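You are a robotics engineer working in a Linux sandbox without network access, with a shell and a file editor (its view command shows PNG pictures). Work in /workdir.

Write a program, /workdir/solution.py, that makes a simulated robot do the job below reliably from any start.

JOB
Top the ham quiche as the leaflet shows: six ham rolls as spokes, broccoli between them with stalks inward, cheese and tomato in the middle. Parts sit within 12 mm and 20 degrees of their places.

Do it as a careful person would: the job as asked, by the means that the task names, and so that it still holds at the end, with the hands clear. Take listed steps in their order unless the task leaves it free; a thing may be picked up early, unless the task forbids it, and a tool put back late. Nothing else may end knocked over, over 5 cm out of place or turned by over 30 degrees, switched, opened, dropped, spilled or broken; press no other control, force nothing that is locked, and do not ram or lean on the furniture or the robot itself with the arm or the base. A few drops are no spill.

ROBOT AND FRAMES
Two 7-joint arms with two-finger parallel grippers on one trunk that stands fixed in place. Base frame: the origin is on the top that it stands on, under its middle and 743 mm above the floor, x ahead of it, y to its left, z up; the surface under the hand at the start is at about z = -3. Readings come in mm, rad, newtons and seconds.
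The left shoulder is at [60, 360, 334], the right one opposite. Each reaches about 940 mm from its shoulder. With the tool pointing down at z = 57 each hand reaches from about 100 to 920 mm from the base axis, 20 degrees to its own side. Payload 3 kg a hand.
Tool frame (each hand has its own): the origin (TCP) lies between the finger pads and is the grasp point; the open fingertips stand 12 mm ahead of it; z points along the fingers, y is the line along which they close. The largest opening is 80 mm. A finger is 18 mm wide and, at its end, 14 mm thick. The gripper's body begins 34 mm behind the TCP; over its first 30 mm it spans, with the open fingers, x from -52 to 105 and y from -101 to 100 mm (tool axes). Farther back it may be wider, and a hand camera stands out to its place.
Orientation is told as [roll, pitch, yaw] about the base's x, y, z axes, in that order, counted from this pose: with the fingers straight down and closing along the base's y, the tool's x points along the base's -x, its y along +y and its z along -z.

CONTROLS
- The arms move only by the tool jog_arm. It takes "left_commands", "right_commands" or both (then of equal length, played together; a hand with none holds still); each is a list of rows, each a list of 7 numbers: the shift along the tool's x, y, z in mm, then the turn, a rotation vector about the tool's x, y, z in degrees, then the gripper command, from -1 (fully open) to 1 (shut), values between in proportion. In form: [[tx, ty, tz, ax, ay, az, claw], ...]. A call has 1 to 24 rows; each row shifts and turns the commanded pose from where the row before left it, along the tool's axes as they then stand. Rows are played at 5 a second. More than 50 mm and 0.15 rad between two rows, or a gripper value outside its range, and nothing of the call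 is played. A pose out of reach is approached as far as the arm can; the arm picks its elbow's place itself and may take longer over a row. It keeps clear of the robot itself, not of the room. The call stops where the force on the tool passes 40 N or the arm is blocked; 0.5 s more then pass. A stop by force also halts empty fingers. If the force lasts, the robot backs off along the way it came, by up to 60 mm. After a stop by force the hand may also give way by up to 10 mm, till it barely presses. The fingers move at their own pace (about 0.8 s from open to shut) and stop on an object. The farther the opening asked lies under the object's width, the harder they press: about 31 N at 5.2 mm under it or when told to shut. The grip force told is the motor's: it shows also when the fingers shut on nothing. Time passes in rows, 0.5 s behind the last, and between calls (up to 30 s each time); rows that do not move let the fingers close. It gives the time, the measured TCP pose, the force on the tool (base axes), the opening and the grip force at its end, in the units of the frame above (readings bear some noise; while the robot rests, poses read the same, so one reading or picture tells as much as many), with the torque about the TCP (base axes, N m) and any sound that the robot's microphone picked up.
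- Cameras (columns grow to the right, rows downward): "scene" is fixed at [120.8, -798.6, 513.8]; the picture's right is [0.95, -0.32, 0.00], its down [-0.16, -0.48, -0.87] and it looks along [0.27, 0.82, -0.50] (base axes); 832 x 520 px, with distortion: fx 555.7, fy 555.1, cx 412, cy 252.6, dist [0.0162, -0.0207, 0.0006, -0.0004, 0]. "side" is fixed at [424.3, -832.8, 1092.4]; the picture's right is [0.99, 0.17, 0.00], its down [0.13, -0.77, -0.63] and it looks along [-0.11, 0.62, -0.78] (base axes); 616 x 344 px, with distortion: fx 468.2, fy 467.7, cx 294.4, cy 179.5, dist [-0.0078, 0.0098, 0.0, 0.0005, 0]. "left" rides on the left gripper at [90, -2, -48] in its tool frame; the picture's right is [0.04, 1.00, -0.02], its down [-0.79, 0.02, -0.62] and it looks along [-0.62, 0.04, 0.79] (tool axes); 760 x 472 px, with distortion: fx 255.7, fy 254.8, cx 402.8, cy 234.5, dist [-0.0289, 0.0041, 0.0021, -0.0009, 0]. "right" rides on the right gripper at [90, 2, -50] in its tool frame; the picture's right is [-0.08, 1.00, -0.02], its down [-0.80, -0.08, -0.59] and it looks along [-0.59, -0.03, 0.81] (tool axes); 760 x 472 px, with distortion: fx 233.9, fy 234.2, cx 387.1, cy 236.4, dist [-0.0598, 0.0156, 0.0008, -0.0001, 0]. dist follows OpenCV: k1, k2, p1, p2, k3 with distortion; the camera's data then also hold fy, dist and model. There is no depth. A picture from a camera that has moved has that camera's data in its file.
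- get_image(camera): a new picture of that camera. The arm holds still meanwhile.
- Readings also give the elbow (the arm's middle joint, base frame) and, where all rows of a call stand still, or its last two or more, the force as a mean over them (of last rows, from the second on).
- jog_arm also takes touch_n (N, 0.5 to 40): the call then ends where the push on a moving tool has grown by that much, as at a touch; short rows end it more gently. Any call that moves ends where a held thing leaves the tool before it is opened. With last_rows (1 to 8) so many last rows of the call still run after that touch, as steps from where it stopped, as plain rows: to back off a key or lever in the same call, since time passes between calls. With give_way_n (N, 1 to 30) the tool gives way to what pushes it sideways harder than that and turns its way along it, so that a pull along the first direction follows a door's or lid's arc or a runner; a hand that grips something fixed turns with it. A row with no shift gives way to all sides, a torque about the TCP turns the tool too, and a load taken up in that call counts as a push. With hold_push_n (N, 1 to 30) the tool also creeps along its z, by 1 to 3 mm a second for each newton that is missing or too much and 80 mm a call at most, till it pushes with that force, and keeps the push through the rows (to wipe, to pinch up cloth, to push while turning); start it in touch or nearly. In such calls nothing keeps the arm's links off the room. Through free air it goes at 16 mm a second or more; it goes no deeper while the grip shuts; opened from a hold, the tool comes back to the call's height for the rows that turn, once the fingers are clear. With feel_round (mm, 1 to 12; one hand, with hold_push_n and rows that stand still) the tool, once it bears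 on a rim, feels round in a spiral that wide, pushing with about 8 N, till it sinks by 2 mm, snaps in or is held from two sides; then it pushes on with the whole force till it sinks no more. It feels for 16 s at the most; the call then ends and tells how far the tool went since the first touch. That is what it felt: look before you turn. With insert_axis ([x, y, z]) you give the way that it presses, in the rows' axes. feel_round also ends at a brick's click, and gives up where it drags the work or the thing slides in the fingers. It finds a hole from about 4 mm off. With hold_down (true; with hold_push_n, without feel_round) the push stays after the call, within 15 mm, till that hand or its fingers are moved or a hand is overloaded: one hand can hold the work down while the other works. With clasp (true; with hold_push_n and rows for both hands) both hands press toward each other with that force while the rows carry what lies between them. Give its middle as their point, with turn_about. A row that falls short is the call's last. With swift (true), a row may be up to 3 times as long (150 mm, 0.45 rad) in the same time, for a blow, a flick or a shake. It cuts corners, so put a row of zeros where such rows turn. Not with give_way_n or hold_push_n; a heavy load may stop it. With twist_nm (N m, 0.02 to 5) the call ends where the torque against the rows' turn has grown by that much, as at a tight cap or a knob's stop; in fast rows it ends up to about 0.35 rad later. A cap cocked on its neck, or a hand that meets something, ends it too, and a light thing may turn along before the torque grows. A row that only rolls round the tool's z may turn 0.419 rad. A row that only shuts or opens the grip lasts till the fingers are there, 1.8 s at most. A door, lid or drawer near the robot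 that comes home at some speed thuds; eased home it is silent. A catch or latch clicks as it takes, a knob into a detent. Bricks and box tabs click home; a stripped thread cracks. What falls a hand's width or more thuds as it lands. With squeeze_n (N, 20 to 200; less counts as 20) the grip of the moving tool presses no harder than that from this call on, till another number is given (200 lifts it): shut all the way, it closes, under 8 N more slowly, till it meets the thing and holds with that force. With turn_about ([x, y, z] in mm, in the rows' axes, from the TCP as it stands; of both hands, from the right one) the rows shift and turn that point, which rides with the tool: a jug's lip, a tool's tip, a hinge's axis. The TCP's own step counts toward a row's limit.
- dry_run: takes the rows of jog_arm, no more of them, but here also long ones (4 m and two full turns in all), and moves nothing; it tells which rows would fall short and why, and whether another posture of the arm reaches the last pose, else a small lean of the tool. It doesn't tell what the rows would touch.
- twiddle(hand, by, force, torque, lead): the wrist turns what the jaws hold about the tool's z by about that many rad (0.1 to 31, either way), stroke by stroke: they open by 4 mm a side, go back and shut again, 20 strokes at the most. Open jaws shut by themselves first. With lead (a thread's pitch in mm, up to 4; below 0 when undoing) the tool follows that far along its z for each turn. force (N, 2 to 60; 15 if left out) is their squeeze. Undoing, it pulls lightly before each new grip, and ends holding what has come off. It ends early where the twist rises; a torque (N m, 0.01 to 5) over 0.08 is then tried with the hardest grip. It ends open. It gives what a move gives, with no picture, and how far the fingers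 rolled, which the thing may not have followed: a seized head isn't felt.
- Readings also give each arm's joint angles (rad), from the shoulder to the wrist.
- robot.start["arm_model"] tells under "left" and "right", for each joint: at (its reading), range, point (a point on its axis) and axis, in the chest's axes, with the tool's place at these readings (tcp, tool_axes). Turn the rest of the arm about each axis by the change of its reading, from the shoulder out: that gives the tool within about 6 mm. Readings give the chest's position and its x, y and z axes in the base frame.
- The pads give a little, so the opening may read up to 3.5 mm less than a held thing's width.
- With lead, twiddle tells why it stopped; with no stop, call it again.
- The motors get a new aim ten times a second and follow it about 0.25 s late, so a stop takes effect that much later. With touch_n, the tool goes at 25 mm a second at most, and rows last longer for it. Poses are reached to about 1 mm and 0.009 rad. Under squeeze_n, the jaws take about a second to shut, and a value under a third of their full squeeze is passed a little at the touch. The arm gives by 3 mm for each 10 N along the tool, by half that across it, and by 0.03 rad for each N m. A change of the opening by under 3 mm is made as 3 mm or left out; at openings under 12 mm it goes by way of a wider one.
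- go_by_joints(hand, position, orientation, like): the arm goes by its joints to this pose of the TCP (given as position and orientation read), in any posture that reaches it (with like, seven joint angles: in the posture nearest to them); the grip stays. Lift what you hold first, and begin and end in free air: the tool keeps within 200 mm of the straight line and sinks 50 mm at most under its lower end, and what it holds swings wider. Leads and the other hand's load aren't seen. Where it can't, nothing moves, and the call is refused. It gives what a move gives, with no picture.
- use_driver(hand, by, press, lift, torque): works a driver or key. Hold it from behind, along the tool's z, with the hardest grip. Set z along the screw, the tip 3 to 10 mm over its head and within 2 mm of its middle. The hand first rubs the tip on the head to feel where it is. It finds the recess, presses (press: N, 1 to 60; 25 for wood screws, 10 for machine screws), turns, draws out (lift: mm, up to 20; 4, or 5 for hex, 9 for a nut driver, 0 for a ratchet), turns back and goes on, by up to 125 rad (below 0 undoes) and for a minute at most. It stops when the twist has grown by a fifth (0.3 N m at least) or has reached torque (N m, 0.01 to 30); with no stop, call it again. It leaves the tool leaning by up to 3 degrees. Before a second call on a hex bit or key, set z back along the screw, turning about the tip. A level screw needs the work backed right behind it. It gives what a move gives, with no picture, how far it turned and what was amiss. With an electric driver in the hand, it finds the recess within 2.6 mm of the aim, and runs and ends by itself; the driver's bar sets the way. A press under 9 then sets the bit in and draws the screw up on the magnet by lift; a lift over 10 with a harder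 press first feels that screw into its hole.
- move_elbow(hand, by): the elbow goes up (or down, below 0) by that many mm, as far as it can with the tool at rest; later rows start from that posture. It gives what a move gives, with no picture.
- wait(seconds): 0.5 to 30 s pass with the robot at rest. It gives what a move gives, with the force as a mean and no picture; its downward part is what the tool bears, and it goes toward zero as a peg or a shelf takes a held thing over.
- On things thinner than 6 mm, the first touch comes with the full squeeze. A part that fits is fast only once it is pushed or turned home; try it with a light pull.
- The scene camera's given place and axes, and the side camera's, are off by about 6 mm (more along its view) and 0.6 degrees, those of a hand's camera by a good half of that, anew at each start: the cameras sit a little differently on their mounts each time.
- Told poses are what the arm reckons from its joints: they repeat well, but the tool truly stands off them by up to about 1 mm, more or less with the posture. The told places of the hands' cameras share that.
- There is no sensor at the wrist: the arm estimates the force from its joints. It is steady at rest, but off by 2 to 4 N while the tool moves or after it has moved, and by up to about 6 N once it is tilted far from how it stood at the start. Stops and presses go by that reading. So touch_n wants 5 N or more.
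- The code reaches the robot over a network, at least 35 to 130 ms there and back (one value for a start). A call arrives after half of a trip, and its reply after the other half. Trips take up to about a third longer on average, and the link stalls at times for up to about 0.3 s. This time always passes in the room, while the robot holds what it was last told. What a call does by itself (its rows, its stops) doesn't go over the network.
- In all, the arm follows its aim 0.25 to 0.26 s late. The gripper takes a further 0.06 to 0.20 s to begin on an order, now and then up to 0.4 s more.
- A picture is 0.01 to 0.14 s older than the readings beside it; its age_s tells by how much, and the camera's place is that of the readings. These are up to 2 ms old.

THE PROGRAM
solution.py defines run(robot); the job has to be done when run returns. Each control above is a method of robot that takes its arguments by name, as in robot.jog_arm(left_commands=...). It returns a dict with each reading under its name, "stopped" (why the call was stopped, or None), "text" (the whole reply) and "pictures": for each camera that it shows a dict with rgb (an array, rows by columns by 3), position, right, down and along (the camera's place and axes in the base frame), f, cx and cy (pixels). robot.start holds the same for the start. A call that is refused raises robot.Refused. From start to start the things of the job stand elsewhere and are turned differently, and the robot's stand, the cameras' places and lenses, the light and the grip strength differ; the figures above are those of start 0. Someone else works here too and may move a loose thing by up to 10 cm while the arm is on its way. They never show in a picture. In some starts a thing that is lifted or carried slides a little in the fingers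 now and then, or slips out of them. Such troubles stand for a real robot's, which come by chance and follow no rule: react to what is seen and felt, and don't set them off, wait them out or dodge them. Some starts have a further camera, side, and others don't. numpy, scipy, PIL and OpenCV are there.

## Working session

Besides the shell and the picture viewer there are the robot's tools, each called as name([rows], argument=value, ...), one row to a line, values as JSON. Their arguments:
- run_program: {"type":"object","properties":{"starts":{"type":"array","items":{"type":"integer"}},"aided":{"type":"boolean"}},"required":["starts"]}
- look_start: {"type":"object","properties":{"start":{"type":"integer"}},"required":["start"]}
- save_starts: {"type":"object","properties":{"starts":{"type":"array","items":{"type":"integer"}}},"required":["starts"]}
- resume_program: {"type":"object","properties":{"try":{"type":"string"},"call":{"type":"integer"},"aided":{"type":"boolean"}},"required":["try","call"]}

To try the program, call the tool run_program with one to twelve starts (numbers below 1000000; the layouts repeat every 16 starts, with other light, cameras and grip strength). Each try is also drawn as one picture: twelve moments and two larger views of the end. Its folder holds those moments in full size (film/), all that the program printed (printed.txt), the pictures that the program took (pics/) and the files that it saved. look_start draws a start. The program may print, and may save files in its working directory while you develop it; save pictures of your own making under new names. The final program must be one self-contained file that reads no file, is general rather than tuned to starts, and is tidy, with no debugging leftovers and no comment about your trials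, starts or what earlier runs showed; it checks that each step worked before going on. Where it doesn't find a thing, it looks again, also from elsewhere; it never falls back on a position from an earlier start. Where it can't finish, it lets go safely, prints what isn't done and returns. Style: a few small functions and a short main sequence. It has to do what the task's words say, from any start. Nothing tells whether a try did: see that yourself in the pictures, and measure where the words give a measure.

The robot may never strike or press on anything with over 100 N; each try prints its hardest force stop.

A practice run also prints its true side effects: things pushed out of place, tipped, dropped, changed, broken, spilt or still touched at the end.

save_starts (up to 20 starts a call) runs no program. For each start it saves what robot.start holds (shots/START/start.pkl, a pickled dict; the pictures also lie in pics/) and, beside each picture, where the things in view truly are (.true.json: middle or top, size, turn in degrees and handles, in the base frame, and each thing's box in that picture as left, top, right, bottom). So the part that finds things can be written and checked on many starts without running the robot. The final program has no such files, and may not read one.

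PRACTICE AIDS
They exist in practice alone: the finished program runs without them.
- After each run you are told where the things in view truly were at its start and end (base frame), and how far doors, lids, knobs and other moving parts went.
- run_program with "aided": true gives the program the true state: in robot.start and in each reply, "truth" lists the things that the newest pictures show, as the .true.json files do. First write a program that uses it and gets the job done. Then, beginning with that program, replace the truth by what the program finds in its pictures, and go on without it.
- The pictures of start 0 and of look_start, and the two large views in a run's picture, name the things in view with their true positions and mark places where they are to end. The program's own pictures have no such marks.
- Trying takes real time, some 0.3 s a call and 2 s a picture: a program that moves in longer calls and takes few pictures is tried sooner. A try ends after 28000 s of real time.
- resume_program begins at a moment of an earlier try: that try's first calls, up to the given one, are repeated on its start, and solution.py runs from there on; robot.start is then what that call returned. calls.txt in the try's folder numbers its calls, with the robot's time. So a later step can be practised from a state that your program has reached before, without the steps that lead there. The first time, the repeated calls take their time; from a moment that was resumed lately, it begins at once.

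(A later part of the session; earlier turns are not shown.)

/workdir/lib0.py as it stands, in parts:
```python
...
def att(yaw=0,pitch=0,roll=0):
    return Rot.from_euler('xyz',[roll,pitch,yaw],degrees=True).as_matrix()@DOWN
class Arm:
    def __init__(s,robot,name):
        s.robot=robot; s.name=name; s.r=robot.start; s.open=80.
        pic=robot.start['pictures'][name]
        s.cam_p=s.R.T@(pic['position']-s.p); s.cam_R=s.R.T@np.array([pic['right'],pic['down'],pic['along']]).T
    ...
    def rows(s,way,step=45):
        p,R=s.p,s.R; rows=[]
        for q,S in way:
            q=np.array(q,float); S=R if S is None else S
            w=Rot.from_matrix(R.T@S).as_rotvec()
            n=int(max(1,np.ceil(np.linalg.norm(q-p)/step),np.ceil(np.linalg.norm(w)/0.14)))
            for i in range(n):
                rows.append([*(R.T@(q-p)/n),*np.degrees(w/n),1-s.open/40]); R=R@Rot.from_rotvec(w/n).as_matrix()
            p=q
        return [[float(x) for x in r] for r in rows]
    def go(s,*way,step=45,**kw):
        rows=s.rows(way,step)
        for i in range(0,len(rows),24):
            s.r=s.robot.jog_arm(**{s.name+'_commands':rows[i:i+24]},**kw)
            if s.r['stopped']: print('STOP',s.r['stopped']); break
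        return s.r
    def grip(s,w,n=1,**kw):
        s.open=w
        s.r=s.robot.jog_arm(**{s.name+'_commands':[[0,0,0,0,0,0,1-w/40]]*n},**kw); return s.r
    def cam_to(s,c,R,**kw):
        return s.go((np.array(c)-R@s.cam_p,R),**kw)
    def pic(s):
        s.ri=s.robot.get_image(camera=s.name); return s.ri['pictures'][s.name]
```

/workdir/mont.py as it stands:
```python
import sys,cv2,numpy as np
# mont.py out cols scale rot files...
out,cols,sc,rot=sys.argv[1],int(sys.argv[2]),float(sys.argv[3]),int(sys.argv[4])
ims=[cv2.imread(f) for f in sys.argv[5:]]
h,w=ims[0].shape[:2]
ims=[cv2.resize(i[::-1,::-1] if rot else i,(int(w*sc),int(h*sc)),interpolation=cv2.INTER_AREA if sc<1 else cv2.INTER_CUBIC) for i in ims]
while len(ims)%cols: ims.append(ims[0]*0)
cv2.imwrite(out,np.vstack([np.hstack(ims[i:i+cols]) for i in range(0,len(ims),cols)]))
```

```bash
cd /workdir; cat > t2.py <<'E'
import json,pickle,glob,sys,numpy as np
for s in sys.argv[1:]:
    d=pickle.load(open(f'shots/{s}/start.pkl','rb'))
    T={}
    for f in glob.glob(f'shots/{s}/pics/*.true.json'):
        for t in json.load(open(f))['things']: T[(t['name'],tuple(t['centre']))]=t
    o=f"== {s} ({int(s)%16}) L{np.int_(d['left_position'])} R{np.int_(d['right_position'])} {'side' in d['pictures']}"
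    last=None
    for k in sorted(T):
        t=T[k]
        if t['name'] in('window handle','ham roll'): continue
        if t['name']!=last: o+=' | '+t['name'].split()[1][:5]
        last=t['name']; o+=' (%d,%d,%d;%d%s)'%(*t['centre'],t['yaw'],' T%d'%t['tilt'] if t['tilt'] else '')
    print(o, 'nham',sum(k[0]=='ham roll' for k in T),'nbro',sum(k[0]=='broccoli floret' for k in T))
E
python3 t2.py 0 16 32 48 5 21 37 53 7 23 39 8 24 40 17 18 19 20 22 25 26 27 28 30
```

```text
== 0 (0) L[539 247 300] R[ 560 -242  339] True | flore (218,446,6;-37) (256,342,10;97) (291,257,10;-69) (340,272,10;31) (348,337,10;173) | tomat (193,-373,6;-118) | chees (371,-354,14;-142) | quich (319,38,21;-94) | leafl (583,21,130;-88) nham 6 nbro 5
== 16 (0) L[523 274 304] R[ 581 -193  305] True | flore (256,342,10;97) (291,257,10;-69) (340,272,10;31) (348,337,10;173) | tomat (194,-373,6;-118) | plate (316,312,10;-87) | chees (371,-354,14;-142) | quich (319,38,21;-94) | leafl (583,21,130;-88) nham 6 nbro 4
== 32 (0) L[576 196 310] R[ 536 -271  353] True | flore (218,446,6;-37) (256,342,10;97) (291,257,10;-69) (340,272,10;31) (348,337,10;173) | tomat (193,-373,6;-118) | chees (371,-354,14;-142) | quich (319,38,21;-94) | leafl (583,21,130;-88) nham 6 nbro 5
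== 48 (0) L[616 304 259] R[ 464 -137  268] True | flore (218,446,6;-37) (256,342,10;97) (291,257,10;-69) (340,272,10;31) (348,337,10;173) | tomat (193,-373,6;-118) | chees (371,-354,14;-142) | board (331,-270,2;-76) | quich (319,38,21;-94) | leafl (583,21,130;-88) nham 6 nbro 5
== 5 (5) L[392 545 247] R[659  31 263] True | flore (265,434,8;45) (270,385,8;16) (313,499,8;-68) (336,363,8;-172) (376,400,8;88) (388,480,8;106) | tomat (58,-72,10;-63 T30) | chees (10,-243,8;-159 T18) | quich (272,147,19;-123) | leafl (498,68,128;-104) nham 6 nbro 6
== 21 (5) L[408 545 330] R[534 -14 295] True | flore (265,434,8;45) (270,385,8;16) (313,499,8;-68) (336,363,8;-172) (376,400,8;88) (388,480,8;106) | tomat (58,-72,10;-63 T30) | chees (10,-243,8;-159 T18) | quich (272,147,19;-123) | leafl (498,68,128;-104) nham 6 nbro 6
== 37 (5) L[477 473 296] R[555  72 346] True | flore (265,434,8;45) (270,385,8;16) (313,499,8;-68) (336,363,8;-172) (376,400,8;88) (388,480,8;106) | tomat (58,-72,10;-63 T30) | chees (10,-243,8;-159 T18) | quich (272,147,19;-123) | leafl (498,68,128;-104) nham 6 nbro 6
== 53 (5) L[388 431 287] R[559  16 281] True | flore (265,434,8;45) (270,385,8;16) (313,499,8;-68) (336,363,8;-172) (376,400,8;88) (388,480,8;106) | tomat (58,-72,10;-63 T30) | chees (10,-243,8;-159 T18) | quich (272,147,19;-123) | leafl (498,68,128;-104) nham 6 nbro 6
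== 7 (7) L[ 549 -104  304] R[ 393 -571  345] True | flore (129,158,7;-152) (187,85,7;83) (207,171,7;-176) (223,206,7;159) (242,126,7;-64) | tomat (210,-456,2;116) | chees (263,-537,11;137) | board (318,-411,-1;-81) | quich (247,-143,18;-67) | leafl (529,-161,127;-86) nham 6 nbro 5
== 23 (7) L[576 -23 324] R[ 471 -495  314] True | flore (64,212,3;-93) (129,158,7;-152) (187,85,7;83) (207,171,7;-176) (223,206,7;159) (242,126,7;-64) | tomat (210,-456,2;116) | chees (263,-537,11;137) | quich (247,-143,18;-67) | leafl (529,-161,127;-86) nham 6 nbro 6
== 39 (7) L[608 -43 253] R[ 400 -539  254] True | flore (129,158,7;-152) (187,85,7;83) (207,171,7;-176) (223,206,7;159) (242,126,7;-64) | tomat (210,-456,2;116) | chees (263,-537,11;137) | board (318,-411,-1;-81) | quich (247,-143,18;-67) | leafl (529,-161,127;-86) nham 6 nbro 5
== 8 (8) L[608  43 325] R[ 434 -507  358] True | flore (164,246,7;66) (273,195,11;-153) (280,240,11;-65) (320,270,11;-44) (336,125,11;-100) | tomat (240,-369,7;-59) | chees (338,-515,12;-57 T22) | board (395,-385,4;-66) | quich (339,-103,22;-82) | leafl (607,-67,131;-80) nham 6 nbro 5
== 24 (8) L[632  52 300] R[ 419 -390  251] True | flore (164,246,7;66) (273,195,11;-153) (280,240,11;-65) (313,62,7;135) (320,270,11;-44) (336,125,11;-100) | tomat (240,-369,7;-59) | chees (338,-515,12;-57 T22) | board (395,-385,4;-66) | quich (339,-103,22;-82) nham 6 nbro 6
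== 40 (8) L[606  18 265] R[ 373 -371  339] True | flore (164,246,7;66) (273,195,11;-153) (280,240,11;-66) (313,62,7;135) (320,270,11;-44) (336,125,11;-100) | tomat (239,-369,7;-59) | chees (338,-515,12;-57 T22) | quich (339,-104,22;-82) | leafl (607,-67,131;-80) nham 6 nbro 6
== 17 (1) L[533 366 339] R[ 625 -122  303] True | flore (342,388,5;-164) (358,323,5;-69) (408,410,5;77) (423,344,5;-89) (432,278,5;46) (464,376,5;136) | tomat (166,-210,11;115) | chees (247,-302,9;82) | quich (367,87,16;-104) | leafl (620,104,125;-102) nham 6 nbro 6
== 18 (2) L[665  31 320] R[ 463 -485  288] True | flore (222,211,11;-103) (272,134,11;-121) (279,236,11;85) (316,132,11;17) (329,257,11;-149) (341,192,11;16) | tomat (210,-316,7;-105) | chees (274,-488,15;160) | quich (342,-118,22;-76) | leafl (607,-89,131;-90) nham 6 nbro 6
== 19 (3) L[485 -15 287] R[ 451 -476  271] True | flore (190,167,3;-73) (233,123,3;95) (247,73,3;3) (249,195,3;-176) (278,159,3;-42) (329,114,3;-15) | tomat (232,-375,-2;-164) | chees (498,-428,7;-56) | quich (361,-116,14;-79) | leafl (604,-74,123;-76) nham 6 nbro 6
== 20 (4) L[486 182 338] R[ 521 -264  250] True | flore (190,360,3;-58) (277,240,7;138) (287,344,7;105) (330,246,7;135) (352,305,7;-28) (381,483,3;-64) | tomat (230,-306,8;146 T25) | chees (311,-432,6;-46 T16) | quich (321,-20,18;-103) | leafl (599,87,127;-87) nham 6 nbro 6
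== 22 (6) L[564 254 320] R[ 616 -324  299] True | flore (202,446,1;123) (313,258,5;178) (314,353,5;-79) (367,246,5;-80) (393,289,5;49) (393,339,5;86) | tomat (205,-358,10;158) | chees (321,-332,9;-66) | quich (335,27,16;-102) | leafl (565,10,125;-94) nham 6 nbro 6
== 25 (9) L[430 357 331] R[ 630 -169  283] True | flore (329,388,12;20) (349,345,12;163) (391,443,12;56) (404,526,8;-177) (414,324,12;-107) (432,387,12;94) | tomat (237,-241,17;-174) | chees (286,-310,16;42) | quich (362,74,23;-89) | leafl (586,-1,132;-105) nham 6 nbro 6
== 26 (10) L[485 -19 308] R[ 495 -454  278] True | flore (202,172,9;-20) (217,241,9;71) (218,110,9;-66) (279,50,5;-53) (301,246,9;111) (314,136,9;124) | tomat (210,-394,5;-79) | chees (407,-513,13;32) | quich (320,-100,20;-59) | leafl (577,-85,129;-77) nham 6 nbro 6
== 27 (11) L[517 465 280] R[551  -4 327] True | flore (281,516,10;-146) (298,458,10;-134) (303,379,10;-72) (341,457,10;-131) (377,384,10;57) (379,499,10;135) | tomat (286,-214,16;60) | chees (373,-206,14;-113) | quich (331,143,21;175) | leafl (588,140,130;-90) nham 6 nbro 6
== 28 (12) L[557 -57 343] R[ 422 -455  354] True | flore (160,242,8;110) (275,117,12;59) (286,191,12;56) (332,118,12;178) (352,163,12;103) (357,240,12;-134) | tomat (223,-420,8;51) | chees (355,-527,16;126) | quich (321,-125,23;7) | leafl (571,-50,132;-83) nham 6 nbro 6
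== 30 (14) L[539 235 290] R[ 602 -255  293] True | flore (153,504,-1;47) (267,271,3;157) (268,347,3;-127) (308,303,3;-71) (316,240,3;161) (341,370,3;121) | tomat (154,-267,-1;-131) | chees (365,-375,-3;-19) | quich (305,48,14;-84) nham 6 nbro 6
```

```bash
cd /workdir; cat lib0.py > solution.py; cat >> solution.py <<'E'
def tr(A):
    print([ (t['centre'],t['yaw']) for t in A.ri['truth'] if 'floret' in t['name'] and 'bro' in t['name']])
def run(robot):
    L,R=Arm(robot,'left'),Arm(robot,'right')
    R.go(([430,-242,340],att()))
    R.cam_to([425,-105,150],att(0,-18)); R.pic()
    R.cam_to([430,-120,160],att(0,-18)); R.pic()
    R.go(([430,-242,340],att()))
    L.go(([430,247,340],att()))
    L.go(([350,500,200],att(-60)))
    L.cam_to([316,600,130],att(-90,-5)); L.pic(); tr(L)
    L.cam_to([470,560,130],att(-120,-5)); L.pic(); tr(L)
    L.cam_to([330,600,300],att(-130,5)); L.pic(); tr(L)
    L.go(([350,300,250],att(0)))
    L.cam_to([316,70,170],att(90,0)); L.pic(); tr(L)
    print(L.r['text'])
E
```

```text
(no output)
```

run_program(starts=[0], aided=true)

```text
start 0: the program ran to its end; ended at 22 s after 17 calls; force stops 0; side effects: none; picture: runs/004_start0/film.png
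truly, at the start (base frame, mm): ham quiche middle [319.0, 38.0, 21.0], turned -94.0 degrees; broccoli floret middle [218.0, 446.0, 6.0], turned -37.0 degrees; broccoli floret middle [256.0, 342.0, 10.0], turned 97.0 degrees; broccoli floret middle [291.0, 257.0, 10.0], turned -69.0 degrees; broccoli floret middle [348.0, 337.0, 10.0], turned 173.0 degrees; broccoli floret middle [340.0, 272.0, 10.0], turned 31.0 degrees; ham roll middle [281.0, -192.0, 15.0], turned -155.0 degrees; ham roll middle [286.0, -252.0, 15.0], turned -172.0 degrees; ham roll middle [290.0, -299.0, 15.0], turned 171.0 degrees; ham roll middle [356.0, -150.0, 15.0], turned -159.0 degrees; ham roll middle [367.0, -205.0, 15.0], turned 83.0 degrees; ham roll middle [359.0, -263.0, 15.0], turned 172.0 degrees; goat cheese round middle [371.0, -354.0, 14.0], turned -142.0 degrees; cherry tomato half middle [193.0, -373.0, 6.0], turned -118.0 degrees; quiche leaflet middle [583.0, 21.0, 130.0], turned -88.0 degrees; window handle middle [795.0, -437.0, 484.0], turned to 0.0 degrees (shut 0.0, open 90.0)
truly, at the end (base frame, mm): ham quiche middle [319.0, 38.0, 21.0], turned -94.0 degrees; broccoli floret middle [218.0, 446.0, 6.0], turned -37.0 degrees; broccoli floret middle [256.0, 342.0, 10.0], turned 97.0 degrees; broccoli floret middle [291.0, 257.0, 10.0], turned -69.0 degrees; broccoli floret middle [311.0, 192.0, 6.0], turned -21.0 degrees; broccoli floret middle [348.0, 337.0, 10.0], turned 173.0 degrees; broccoli floret middle [340.0, 272.0, 10.0], turned 31.0 degrees; ham roll middle [281.0, -192.0, 15.0], turned -155.0 degrees; ham roll middle [286.0, -252.0, 15.0], turned -172.0 degrees; ham roll middle [290.0, -299.0, 15.0], turned 171.0 degrees; ham roll middle [356.0, -150.0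, 15.0], turned -159.0 degrees; ham roll middle [367.0, -205.0, 15.0], turned 83.0 degrees; ham roll middle [359.0, -263.0, 15.0], turned 172.0 degrees; goat cheese round middle [371.0, -354.0, 14.0], turned -142.0 degrees; cherry tomato half middle [193.0, -373.0, 6.0], turned -118.0 degrees; floret plate middle [316.0, 312.0, 10.0], turned -87.0 degrees
truly, parts that move: window handle turns from 0 (shut) to 90 (open) degrees: 0 at the start, 0 to 0 on the way, 0 at the end
[([218.0, 446.0, 6.0], -37.0), ([256.0, 342.0, 10.0], 97.0), ([291.0, 257.0, 10.0], -69.0), ([348.0, 337.0, 10.0], 173.0), ([340.0, 272.0, 10.0], 31.0)]
[([218.0, 446.0, 6.0], -37.0), ([256.0, 342.0, 10.0], 97.0), ([291.0, 257.0, 10.0], -69.0), ([348.0, 337.0, 10.0], 173.0), ([340.0, 272.0, 10.0], 31.0)]
[([218.0, 446.0, 6.0], -37.0), ([256.0, 342.0, 10.0], 97.0), ([291.0, 257.0, 10.0], -69.0), ([348.0, 337.0, 10.0], 173.0), ([340.0, 272.0, 10.0], 31.0)]
[([218.0, 446.0, 6.0], -37.0), ([256.0, 342.0, 10.0], 97.0), ([291.0, 257.0, 10.0], -69.0), ([311.0, 192.0, 6.0], -21.0), ([348.0, 337.0, 10.0], 173.0), ([340.0, 272.0, 10.0], 31.0)]
clock: 21.7
left_position: [313.2, 158.2, 121.9]
left_orientation: [0.004, 0.004, 1.573]
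left_wrist_force: [0.7, -0.4, 0.9]
left_torque: [0.19, 0.03, 0.02]
left_grip_width: 79.9
left_grip_force: 0.2
left_joint angles: [0.18, -0.209, 0.585, 2.957, 0.33, 0.379, 2.018]
left_elbow: [53.9, 315.0, 657.1]
right_position: [429.2, -241.5, 339.4]
right_orientation: [-0.002, -0.007, 0.002]
right_wrist_force: [-0.1, -0.6, -2.2]
right_torque: [0.1, -0.02, 0.02]
right_grip_width: 79.9
right_grip_force: 0.1
right_joint angles: [0.147, -0.51, 0.152, 2.555, 0.08, 1.087, 0.241]
right_elbow: [-24.0, -359.9, 649.9]
left joints allow a turn about the tool's z of: [6.283, -0.524]
chest position: [-0.1, -0.0, 333.9]
chest axes: [[1.0, 0.0, 0.0], [0.0, 1.0, 0.0], [0.0, 0.0, 1.0]]
```

```bash
cd /workdir; P=runs/004_start0/pics; ls $P | grep png; python3 - <<'E'
import cv2,json,numpy as np,glob
P='runs/004_start0/pics/'
fs=sorted(glob.glob(P+'*_right.png'))[1:]
def load(f):
    c=json.load(open(f[:-3]+'json')); c['rgb']=cv2.imread(f); return c
def proj(c,X):
    R=np.array([c['right'],c['down'],c['along']]); Y=(X-c['position'])@R.T
    K=np.array([[c['f'],0,c['cx']],[0,c['fy'],c['cy']],[0,0,1.]])
    return cv2.projectPoints(Y.reshape(-1,1,3),np.zeros(3),np.zeros(3),K,np.array(c['dist']))[0].reshape(X.shape[:-1]+(2,)).astype(np.float32)
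# plane of the leaflet by photo consistency between views
views=[load(fs[0])]+[load('runs/002_start0/pics/%03d_right.png'%i) for i in (6,8,10,3)]
def grid(x0,yaw,tilt,u,v):
    yaw,tilt=np.radians([yaw,tilt])
    e1=np.array([np.sin(yaw),-np.cos(yaw),0]); e2=np.array([np.cos(yaw)*np.cos(tilt),np.sin(yaw)*np.cos(tilt),np.sin(tilt)])
    U,V=np.meshgrid(u,v); return np.array([x0,21,-3])+U[...,None]*e1+V[...,None]*e2
def cost(p):
    X=grid(*p,np.arange(-60,200,1.),np.arange(140,10,-1.))
    g=[]
    for c in views[:4]:
        m=proj(c,X); a=cv2.remap(c['rgb'],m,None,cv2.INTER_LINEAR)[...,1].astype(float); a=cv2.GaussianBlur(a,(0,0),sg)-cv2.GaussianBlur(a,(0,0),15); g.append(a/a.std())
    return np.var(g,axis=0).mean()
from scipy.optimize import minimize
p=[487,2,60]
for sg in (4,1): p=minimize(cost,p,method='Nelder-Mead',options=dict(xatol=.05,fatol=1e-4,initial_simplex=np.array(p)+np.vstack([np.zeros(3),np.eye(3)*3]))).x; print(p,cost(p))
X=grid(*p,np.arange(80,205,.125),np.arange(130,5,-.125))
o=cv2.remap(views[0]['rgb'],proj(views[0],X),None,cv2.INTER_CUBIC)
cv2.imwrite('above.png',np.clip(o*1.7,0,255).astype(np.uint8))
l=cv2.imread(sorted(glob.glob(P+'*_left.png'))[-1]); cv2.imwrite('a.png',cv2.resize(l[::-1,::-1],None,fx=1.5,fy=1.5))
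E
```

```text
000_left.png
000_right.png
000_scene.png
000_side.png
003_right.png
005_right.png
011_left.png
014_left.png
016_left.png
020_left.png
[484.34556613   0.76906628  60.42428142] 0.045412012819644215
[482.30134781   1.16508028  59.62397062] 0.12469832480748101
```

View /workdir/above.png

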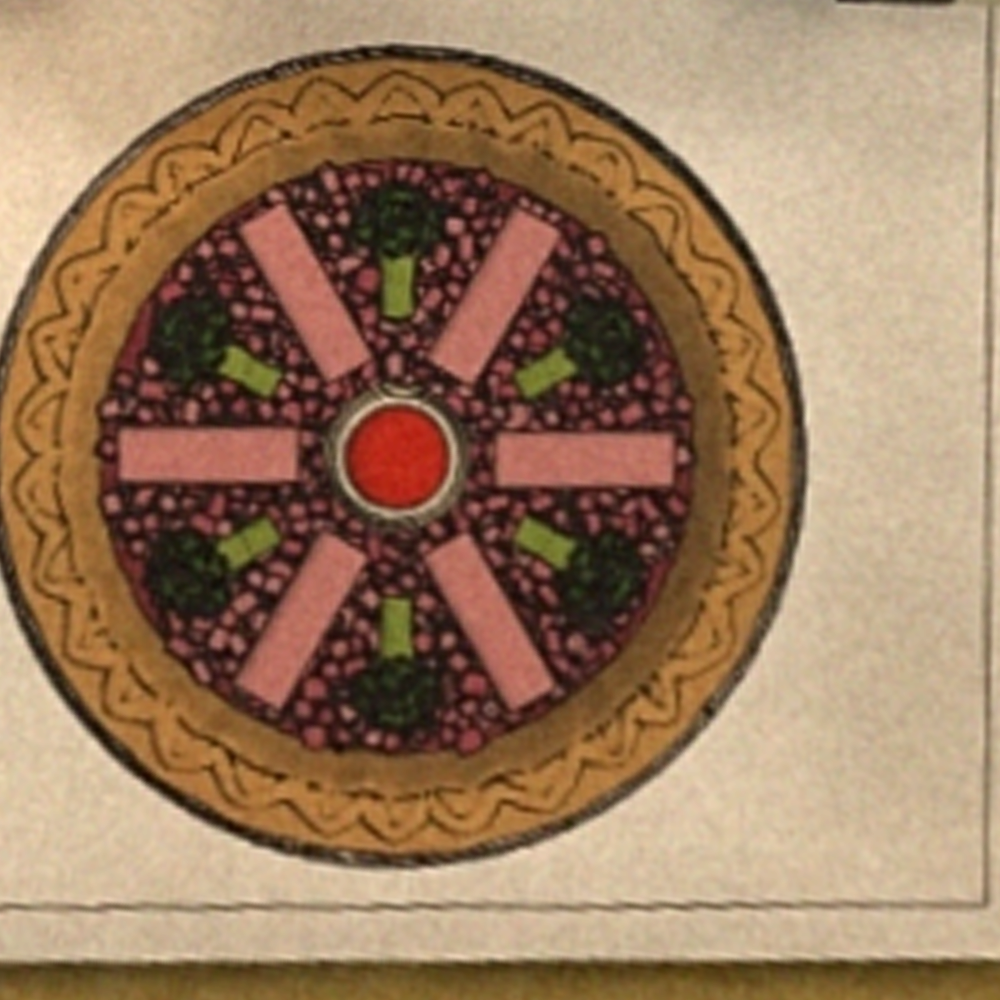

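View /workdir/a.png

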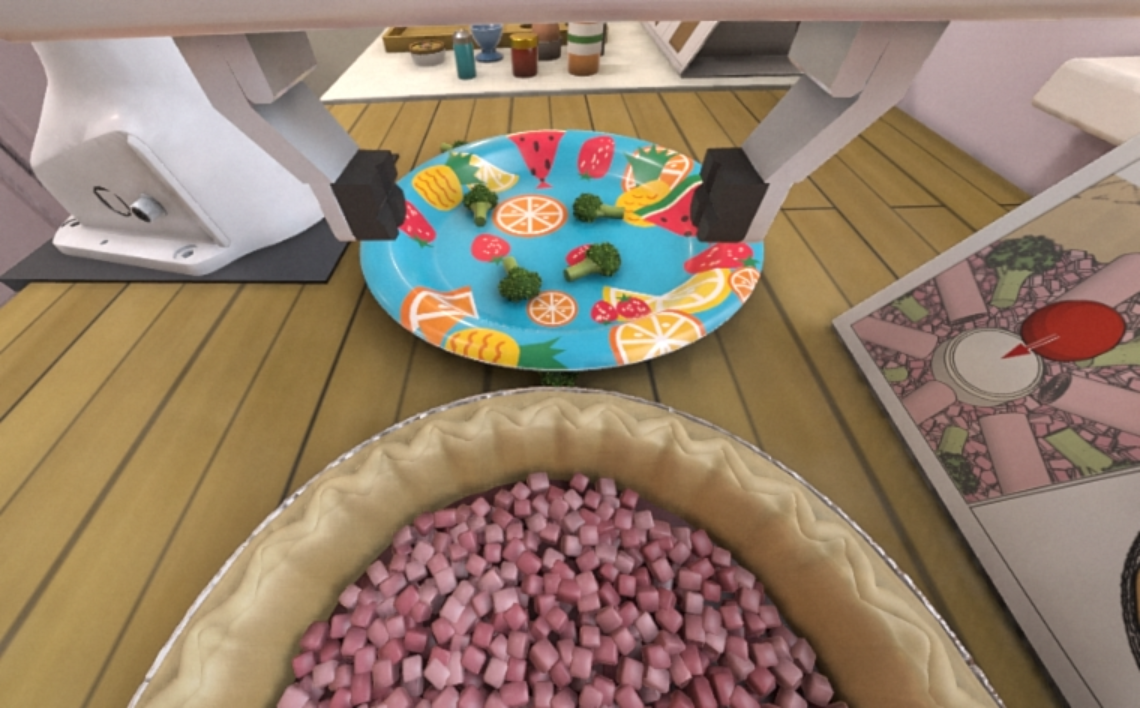

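```bash
cd /workdir; cat lib0.py > solution.py; cat >> solution.py <<'E'
def run(robot):
    L,R=Arm(robot,'left'),Arm(robot,'right')
    log=open('log.txt','w')
    def P(*a): print(*a,file=log,flush=True)
    T=robot.start['truth']
    R.go((R.p+[0,0,80],None),([380,-242,300],att()))
    L.go(([380,300,340],att()))
    for A,p in ((R,(58,-72)),(R,(10,-243)),(L,(10,-243)),(R,(193,-373)),(L,(193,-373)),(R,(330,0))):
      for yaw in (0,90,-90):
        t=time.time()
        rows=A.rows([([*p,120],att(yaw)),([*p,10],att(yaw))])[:24]
        r=robot.dry_run(**{A.name+'_commands':rows})
        P(A.name,p,yaw,len(rows),round(time.time()-t,2),{k:v for k,v in r.items() if k not in('truth','text','pictures')})
    P(r['text'])
    def show(tag): P(tag,{k[6:]:v for k,v in R.r.items() if k in('right_position','right_wrist_force','right_grip_width','right_grip_force')},R.r['stopped'],R.r['clock'])
    q=[t for t in T if t['name']=='ham quiche'][0]; Q=np.array(q['centre'])
    for name,off in (('goat cheese round',(0,0)),('ham roll',(-54,0)),('cherry tomato half',(0,0))):
        t=[t for t in T if t['name']==name][0]; c=np.array(t['centre']); yaw=(t['yaw']+90)%180-90 if name=='ham roll' else 0
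        z=t['foot_top_z'][0]+12+3
        R.open=t['size'][1]+14
        R.go(([*R.p[:2],120],None),([*c[:2],120],att(yaw)),([*c[:2],z+25],None)); R.pic()
        R.go(([*c[:2],z],att(yaw)),step=10); show(name)
        R.grip(0,squeeze_n=20); show('shut')
        R.go(([*c[:2],120],None),([*(Q[:2]+off),120],att()),([*(Q[:2]+off),70],None)); R.pic(); show('above')
        R.go(([*(Q[:2]+off),20],att()),step=2.5,touch_n=5); show('touch'); R.pic()
        R.grip(t['size'][1]+5); show('open')
        R.go(([*R.p[:2],120],None)); R.pic()
E
```

```text
(no output)
```

run_program(starts=[11], aided=true)

```text
start 11: the program ran to its end; ended at 48 s after 53 calls; force stops 0; side effects: tomato half broken; picture: runs/005_start11/film.png
truly, at the start (base frame, mm): ham quiche middle [331.0, 143.0, 21.0], turned 175.0 degrees; broccoli floret middle [281.0, 516.0, 10.0], turned -146.0 degrees; broccoli floret middle [298.0, 458.0, 10.0], turned -134.0 degrees; broccoli floret middle [303.0, 379.0, 10.0], turned -72.0 degrees; broccoli floret middle [379.0, 499.0, 10.0], turned 135.0 degrees; broccoli floret middle [341.0, 457.0, 10.0], turned -131.0 degrees; broccoli floret middle [377.0, 384.0, 10.0], turned 57.0 degrees; ham roll middle [305.0, -29.0, 15.0], turned -135.0 degrees; ham roll middle [276.0, -93.0, 15.0], turned -176.0 degrees; ham roll middle [275.0, -168.0, 15.0], turned 45.0 degrees; ham roll middle [368.0, -46.0, 15.0], turned -63.0 degrees; ham roll middle [347.0, -97.0, 15.0], turned 163.0 degrees; ham roll middle [375.0, -138.0, 15.0], turned 22.0 degrees; goat cheese round middle [373.0, -206.0, 14.0], turned -113.0 degrees; cherry tomato half middle [286.0, -214.0, 16.0], turned 60.0 degrees; quiche leaflet middle [588.0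, 140.0, 130.0], turned -90.0 degrees
truly, at the end (base frame, mm): ham quiche middle [331.0, 144.0, 21.0], turned 175.0 degrees; broccoli floret middle [281.0, 516.0, 10.0], turned -146.0 degrees; broccoli floret middle [298.0, 458.0, 10.0], turned -134.0 degrees; broccoli floret middle [303.0, 379.0, 10.0], turned -72.0 degrees; broccoli floret middle [379.0, 499.0, 10.0], turned 135.0 degrees; broccoli floret middle [341.0, 457.0, 10.0], turned -131.0 degrees; broccoli floret middle [377.0, 384.0, 10.0], turned 57.0 degrees; ham roll middle [277.0, 144.0, 31.0], turned 180.0 degrees; ham roll middle [274.0, -91.0, 15.0], turned -176.0 degrees; ham roll middle [271.0, -163.0, 15.0], turned 44.0 degrees; ham roll middle [367.0, -44.0, 15.0], turned -63.0 degrees; ham roll middle [345.0, -95.0, 15.0], turned 163.0 degrees; ham roll middle [372.0, -137.0, 15.0], turned 22.0 degrees; goat cheese round middle [330.0, 144.0, 30.0], turned -113.0 degrees; cherry tomato half middle [328.0, 143.0, 45.0], turned 59.0 degrees; quiche leaflet middle [588.0, 140.0, 130.0], turned -90.0 degrees
STOP stopped in row 17 (right hand): the force on the tool changed by as much as was asked; the commanded pose now lies on the row's line, as far along as the tool got
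STOP stopped in row 16 (right hand): the force on the tool changed by as much as was asked; the commanded pose now lies on the row's line, as far along as the tool got
STOP stopped in row 11 (right hand): the force on the tool changed by as much as was asked; the commanded pose now lies on the row's line, as far along as the tool got
```

```bash
cd /workdir; D=$(ls -d runs/* | tail -1); cat $D/log.txt; python3 mont.py a.png 3 0.7 1 $(ls $D/pics/*right.png | tail -n +2)
```

```text
right (58, -72) 0 13 0.24 {'stopped': None, 'right hand would fall short': "row 10, 13 (row 10: the arm would meet the robot's body; short by 30.0 mm and 0.0 rad; no clear posture reaches the last pose from here; it does with the tool turned by [0.192, 0.192, 0.0] rad about the base axes)"}
right (58, -72) 90 15 0.22 {'stopped': None, 'right hand would fall short': "row 12, 15 (row 12: the arm would meet the robot's body; short by 31.0 mm and 0.122 rad; another posture of the arm reaches the last pose)"}
right (58, -72) -90 15 0.2 {'stopped': None, 'right hand would fall short': 'row 12, 13, 14, 15 (row 12: joint 7 at its end (1 is at the shoulder); short by 30.0 mm and 0.122 rad; another posture of the arm reaches the last pose)'}
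right (10, -243) 0 13 0.17 {'stopped': None, 'right hand would fall short': 'row 4, 5, 6, 7, 8, 9, 10, 11, 12, 13 (row 4: joint 2, 4 at its end (1 is at the shoulder); short by 22.0 mm and 0.0 rad; no clear posture reaches the last pose from here)'}
right (10, -243) 90 15 0.21 {'stopped': None, 'right hand would fall short': "row 4, 5, 6, 7, 8, 9, 10, 11, 12, 13, 14, 15 (row 4: the arm would meet the robot's body; short by 4.0 mm and 0.017 rad; no clear posture reaches the last pose from here)"}
right (10, -243) -90 15 0.18 {'stopped': None, 'right hand would fall short': 'row 5, 6, 7, 8, 9, 10, 11, 12, 13, 14, 15 (row 5: joint 2, 4 at its end (1 is at the shoulder); short by 30.0 mm and 0.105 rad; no clear posture reaches the last pose from here)'}
left (10, -243) 0 19 0.3 {'stopped': None, 'left hand would fall short': "row 15, 16, 17, 18, 19 (row 15: the arm would meet the robot's body; short by 42.0 mm and 0.0 rad; no clear posture reaches the last pose from here)"}
left (10, -243) 90 19 0.29 {'stopped': None, 'left hand would fall short': "row 12, 13, 14, 15, 16, 17, 18, 19 (row 12: the arm would meet the robot's body; short by 41.0 mm and 0.087 rad; no clear posture reaches the last pose from here)"}
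left (10, -243) -90 19 0.28 {'stopped': None, 'left hand would fall short': 'row 15, 16 (row 15: the arm would meet the other arm; short by 42.0 mm and 0.087 rad; no clear posture reaches the last pose from here)'}
right (193, -373) 0 10 0.16 {'stopped': None, 'right hand would fall short': "row 4, 5, 6, 7, 8, 9, 10 (row 4: the arm would meet the robot's body; short by 35.0 mm and 0.0 rad; no clear posture reaches the last pose from here)"}
right (193, -373) 90 15 0.18 {'stopped': None, 'right hand would fall short': "row 6, 7, 8, 9, 10, 11, 12, 13, 14, 15 (row 6: the arm would meet the robot's body; short by 15.0 mm and 0.087 rad; no clear posture reaches the last pose from here)"}
right (193, -373) -90 15 0.16 {'stopped': None, 'right hand would fall short': "row 6, 7, 8, 9, 10, 11, 12, 13, 14, 15 (row 6: the arm would meet the robot's body; short by 14.0 mm and 0.07 rad; no clear posture reaches the last pose from here)"}
left (193, -373) 0 20 0.3 {'stopped': None, 'left hand would fall short': 'row 11, 12, 13, 14, 15, 16, 17 (row 11: the arm would meet the other arm; short by 22.0 mm and 0.0 rad; no clear posture reaches the last pose from here)'}
left (193, -373) 90 20 0.28 {'stopped': None, 'left hand would fall short': 'row 11, 12, 13, 14, 15, 16, 17 (row 11: the arm would meet the other arm; short by 25.0 mm and 0.052 rad; no clear posture reaches the last pose from here)'}
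left (193, -373) -90 20 0.28 {'stopped': None, 'left hand would fall short': 'row 11, 12, 13, 14, 15, 16, 17 (row 11: the arm would meet the other arm; short by 22.0 mm and 0.052 rad; no clear posture reaches the last pose from here)'}
right (330, 0) 0 10 0.08 {'stopped': None, 'every row is in reach': ''}
right (330, 0) 90 15 0.09 {'stopped': None, 'every row is in reach': ''}
right (330, 0) -90 15 0.19 {'stopped': None, 'every row is in reach': ''}
every row is in reach
goat cheese round {'position': [373.5, -206.8, 21.8], 'wrist_force': [0.0, 1.0, 0.7], 'grip_width': 56.0, 'grip_force': 0.2} None 7.8
shut {'position': [373.5, -206.8, 21.7], 'wrist_force': [0.0, 1.1, 0.9], 'grip_width': 40.6, 'grip_force': 17.4} None 9.3
above {'position': [330.7, 143.3, 69.2], 'wrist_force': [0.3, 1.3, 0.9], 'grip_width': 40.6, 'grip_force': 17.3} None 12.5
touch {'position': [331.0, 143.9, 36.1], 'wrist_force': [-0.5, 0.7, 0.0], 'grip_width': 40.6, 'grip_force': 18.7} stopped in row 17 (right hand): the force on the tool changed by as much as was asked; the commanded pose now lies on the row's line, as far along as the tool got 16.4
open {'position': [329.9, 143.3, 36.1], 'wrist_force': [-0.5, 0.7, -0.6], 'grip_width': 46.7, 'grip_force': 0.1} None 17.6
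ham roll {'position': [304.5, -29.7, 22.0], 'wrist_force': [-0.6, 0.0, -0.7], 'grip_width': 32.6, 'grip_force': 0.0} None 22.7
shut {'position': [304.5, -29.8, 21.9], 'wrist_force': [-0.4, -0.2, -0.3], 'grip_width': 17.0, 'grip_force': 17.8} None 24.3
above {'position': [277.0, 143.7, 70.9], 'wrist_force': [0.4, 0.7, 0.2], 'grip_width': 17.0, 'grip_force': 17.9} None 27.0
touch {'position': [276.9, 143.5, 37.5], 'wrist_force': [-0.9, -0.5, -0.2], 'grip_width': 17.0, 'grip_force': 18.1} stopped in row 16 (right hand): the force on the tool changed by as much as was asked; the commanded pose now lies on the row's line, as far along as the tool got 30.8
open {'position': [277.0, 143.6, 37.6], 'wrist_force': [-0.8, 0.4, -0.9], 'grip_width': 24.0, 'grip_force': 0.1} None 32.4
cherry tomato half {'position': [286.4, -214.0, 21.7], 'wrist_force': [0.4, 0.3, 0.3], 'grip_width': 43.2, 'grip_force': 0.1} None 38.8
shut {'position': [286.3, -214.1, 21.8], 'wrist_force': [0.5, 0.4, 0.7], 'grip_width': 25.9, 'grip_force': 18.7} None 40.3
above {'position': [331.9, 143.0, 71.5], 'wrist_force': [-0.5, 0.8, 0.3], 'grip_width': 24.3, 'grip_force': 16.8} None 43.5
touch {'position': [331.8, 142.9, 50.1], 'wrist_force': [-1.2, 0.5, 0.2], 'grip_width': 24.3, 'grip_force': 17.1} stopped in row 11 (right hand): the force on the tool changed by as much as was asked; the commanded pose now lies on the row's line, as far along as the tool got 46.2
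open {'position': [331.8, 142.9, 50.2], 'wrist_force': [-1.0, 0.8, -0.6], 'grip_width': 34.2, 'grip_force': 0.1} None 47.2
```

View /workdir/a.png

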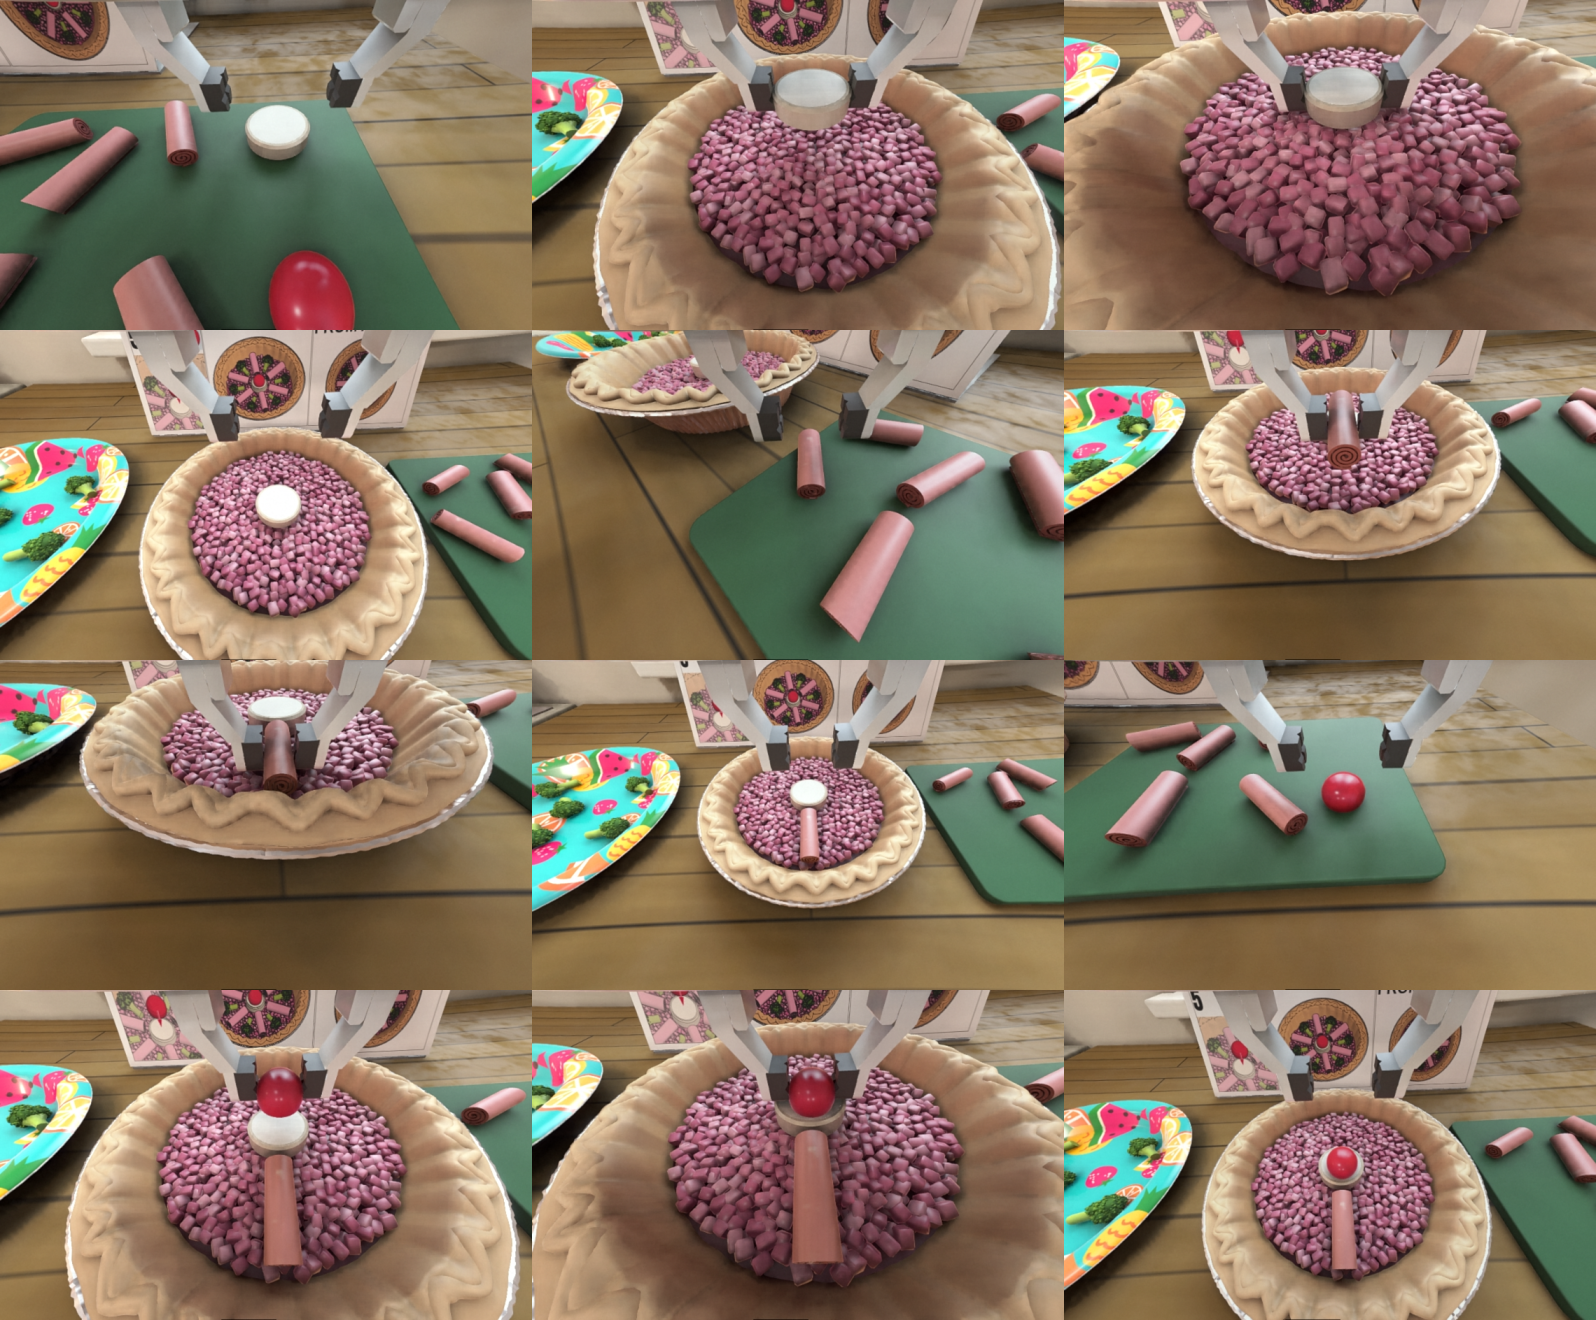

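```bash
cd /workdir; python3 - <<'E'
s=open('lib0.py').read()
s=s.replace("s.open=80.\n","s.open=80.; s.cp=s.p; s.cR=s.R\n").replace("p,R=s.p,s.R; rows=[]","p,R=s.cp,s.cR; rows=[]").replace("            p=q\n","            p=q\n        s.end=(p,R)\n")
s=s.replace("""print('STOP',s.r['stopped']); break
""","""s.end=(s.p,s.R); break
        s.cp,s.cR=s.end
""")
s+='''
log=open('log.txt','w')
def P(*a): print(*a,file=log,flush=True)
def show(A,tag=''): P(tag,np.round(A.cp,1),A.p,A.r[A.name+'_orientation'],'F',A.r[A.name+'_wrist_force'],'w',A.r[A.name+'_grip_width'],'f',A.r[A.name+'_grip_force'],(A.r['stopped'] or '')[:90],A.r['clock'])
'''
open('lib0.py','w').write(s)
E
cat lib0.py > solution.py; cat >> solution.py <<'E'
def run(robot):
    L,R=Arm(robot,'left'),Arm(robot,'right')
    T=robot.start['truth']
    k={237.2:0}.get(robot.start['pictures']['right']['f'],1)
    R.go((R.p+[0,0,80],None),([380,-242,300],att()))
    L.go((L.p+[0,0,40],None),([380,400,340],att()))
    for A,name,ws in ((R,'goat cheese round',[43,42,41.5,41,40.5,40]),(R,'ham roll',[20,19,18.5,18,17.5,17,16.5]),(R,'cherry tomato half',[30,29,28.5,28,27.5,27,26.5]+[26,25.5]*k),(L,'broccoli floret',[29,28,27,26,25,24,23,22]+[0]*k)):
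        t=[t for t in T if t['name']==name][2 if A is L else 0]; c=np.array(t['centre']); yaw=(t['yaw']+90)%180-90 if name in('ham roll','broccoli floret') else 0
        if A is L: c[:2]+=8*np.array([np.cos(np.radians(t['yaw'])),np.sin(np.radians(t['yaw']))])
        z=t['foot_top_z'][0]+12+2
        A.open=t['size'][1]+14
        A.go(([*A.p[:2],120],None),([*c[:2],120],att(yaw)),([*c[:2],z+25],None)); show(A)
        A.go(([*c[:2],z],att(yaw)),step=10); show(A,name)
        for w in ws:
            A.grip(t['size'][1]+6); A.grip(w,squeeze_n=20); a=(A.r[A.name+'_grip_width'],A.r[A.name+'_grip_force']); A.grip(w,3); P(w,a,A.r[A.name+'_grip_width'],A.r[A.name+'_grip_force'])
        A.go(([*c[:2],z+60],None)); show(A,'lifted'); A.pic()
        A.r=robot.wait(seconds=8); show(A,'waited')
        A.go(([*c[:2],z],None),step=10); show(A,'down')
        A.grip(t['size'][1]+8)
        A.go(([*A.p[:2],120],None))
E
```

```text
(no output)
```

run_program(starts=[11,27], aided=true)

```text
start 11: the program ran to its end; ended at 164 s after 118 calls; force stops 0; side effects: tomato half broken; picture: runs/006_start11/film.png
truly, at the start (base frame, mm): ham quiche middle [331.0, 143.0, 21.0], turned 175.0 degrees; broccoli floret middle [281.0, 516.0, 10.0], turned -146.0 degrees; broccoli floret middle [298.0, 458.0, 10.0], turned -134.0 degrees; broccoli floret middle [303.0, 379.0, 10.0], turned -72.0 degrees; broccoli floret middle [379.0, 499.0, 10.0], turned 135.0 degrees; broccoli floret middle [341.0, 457.0, 10.0], turned -131.0 degrees; broccoli floret middle [377.0, 384.0, 10.0], turned 57.0 degrees; ham roll middle [305.0, -29.0, 15.0], turned -135.0 degrees; ham roll middle [276.0, -93.0, 15.0], turned -176.0 degrees; ham roll middle [275.0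, -168.0, 15.0], turned 45.0 degrees; ham roll middle [368.0, -46.0, 15.0], turned -63.0 degrees; ham roll middle [347.0, -97.0, 15.0], turned 163.0 degrees; ham roll middle [375.0, -138.0, 15.0], turned 22.0 degrees; goat cheese round middle [373.0, -206.0, 14.0], turned -113.0 degrees; cherry tomato half middle [286.0, -214.0, 16.0], turned 60.0 degrees; quiche leaflet middle [588.0, 140.0, 130.0], turned -90.0 degrees
truly, at the end (base frame, mm): ham quiche middle [331.0, 143.0, 21.0], turned 175.0 degrees; broccoli floret middle [281.0, 516.0, 10.0], turned -146.0 degrees; broccoli floret middle [298.0, 458.0, 10.0], turned -134.0 degrees; broccoli floret middle [303.0, 379.0, 10.0], turned -72.0 degrees; broccoli floret middle [379.0, 499.0, 10.0], turned 135.0 degrees; broccoli floret middle [341.0, 457.0, 10.0], turned -131.0 degrees; broccoli floret middle [377.0, 384.0, 10.0], turned 57.0 degrees; ham roll middle [304.0, -27.0, 15.0], turned -135.0 degrees; ham roll middle [274.0, -91.0, 15.0], turned -176.0 degrees; ham roll middle [270.0, -161.0, 15.0], turned 44.0 degrees; ham roll middle [367.0, -45.0, 15.0], turned -63.0 degrees; ham roll middle [345.0, -95.0, 15.0], turned 163.0 degrees; ham roll middle [373.0, -137.0, 15.0], turned 22.0 degrees; goat cheese round middle [371.0, -205.0, 14.0], turned -114.0 degrees; cherry tomato half middle [283.0, -213.0, 16.0], turned 59.0 degrees; ham board middle [318.0, -133.0, 2.0], turned -89.0 degrees

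start 27: the program ran to its end; ended at 181 s after 127 calls; force stops 0; side effects: none; picture: runs/006_start27/film.png
truly, at the start (base frame, mm): ham quiche middle [331.0, 143.0, 21.0], turned 175.0 degrees; broccoli floret middle [281.0, 516.0, 10.0], turned -146.0 degrees; broccoli floret middle [298.0, 458.0, 10.0], turned -134.0 degrees; broccoli floret middle [303.0, 379.0, 10.0], turned -72.0 degrees; broccoli floret middle [379.0, 499.0, 10.0], turned 135.0 degrees; broccoli floret middle [341.0, 457.0, 10.0], turned -131.0 degrees; broccoli floret middle [377.0, 384.0, 10.0], turned 57.0 degrees; ham roll middle [305.0, -29.0, 15.0], turned -135.0 degrees; ham roll middle [276.0, -93.0, 15.0], turned -176.0 degrees; ham roll middle [275.0, -168.0, 15.0], turned 45.0 degrees; ham roll middle [368.0, -46.0, 15.0], turned -63.0 degrees; ham roll middle [347.0, -97.0, 15.0], turned 163.0 degrees; ham roll middle [375.0, -138.0, 15.0], turned 22.0 degrees; goat cheese round middle [373.0, -206.0, 14.0], turned -113.0 degrees; cherry tomato half middle [286.0, -214.0, 16.0], turned 60.0 degrees; quiche leaflet middle [588.0, 140.0, 130.0], turned -90.0 degrees
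truly, at the end (base frame, mm): ham quiche middle [331.0, 143.0, 21.0], turned 175.0 degrees; broccoli floret middle [281.0, 516.0, 10.0], turned -146.0 degrees; broccoli floret middle [298.0, 458.0, 10.0], turned -134.0 degrees; broccoli floret middle [303.0, 379.0, 10.0], turned -72.0 degrees; broccoli floret middle [379.0, 499.0, 10.0], turned 135.0 degrees; broccoli floret middle [341.0, 457.0, 10.0], turned -131.0 degrees; broccoli floret middle [377.0, 384.0, 10.0], turned 57.0 degrees; ham roll middle [304.0, -28.0, 15.0], turned -135.0 degrees; ham roll middle [274.0, -92.0, 15.0], turned -176.0 degrees; ham roll middle [270.0, -162.0, 15.0], turned 44.0 degrees; ham roll middle [367.0, -45.0, 15.0], turned -63.0 degrees; ham roll middle [346.0, -96.0, 15.0], turned 163.0 degrees; ham roll middle [373.0, -137.0, 15.0], turned 22.0 degrees; goat cheese round middle [371.0, -206.0, 14.0], turned -113.0 degrees; cherry tomato half middle [284.0, -215.0, 16.0], turned 59.0 degrees; ham board middle [318.0, -134.0, 2.0], turned -89.0 degrees
```

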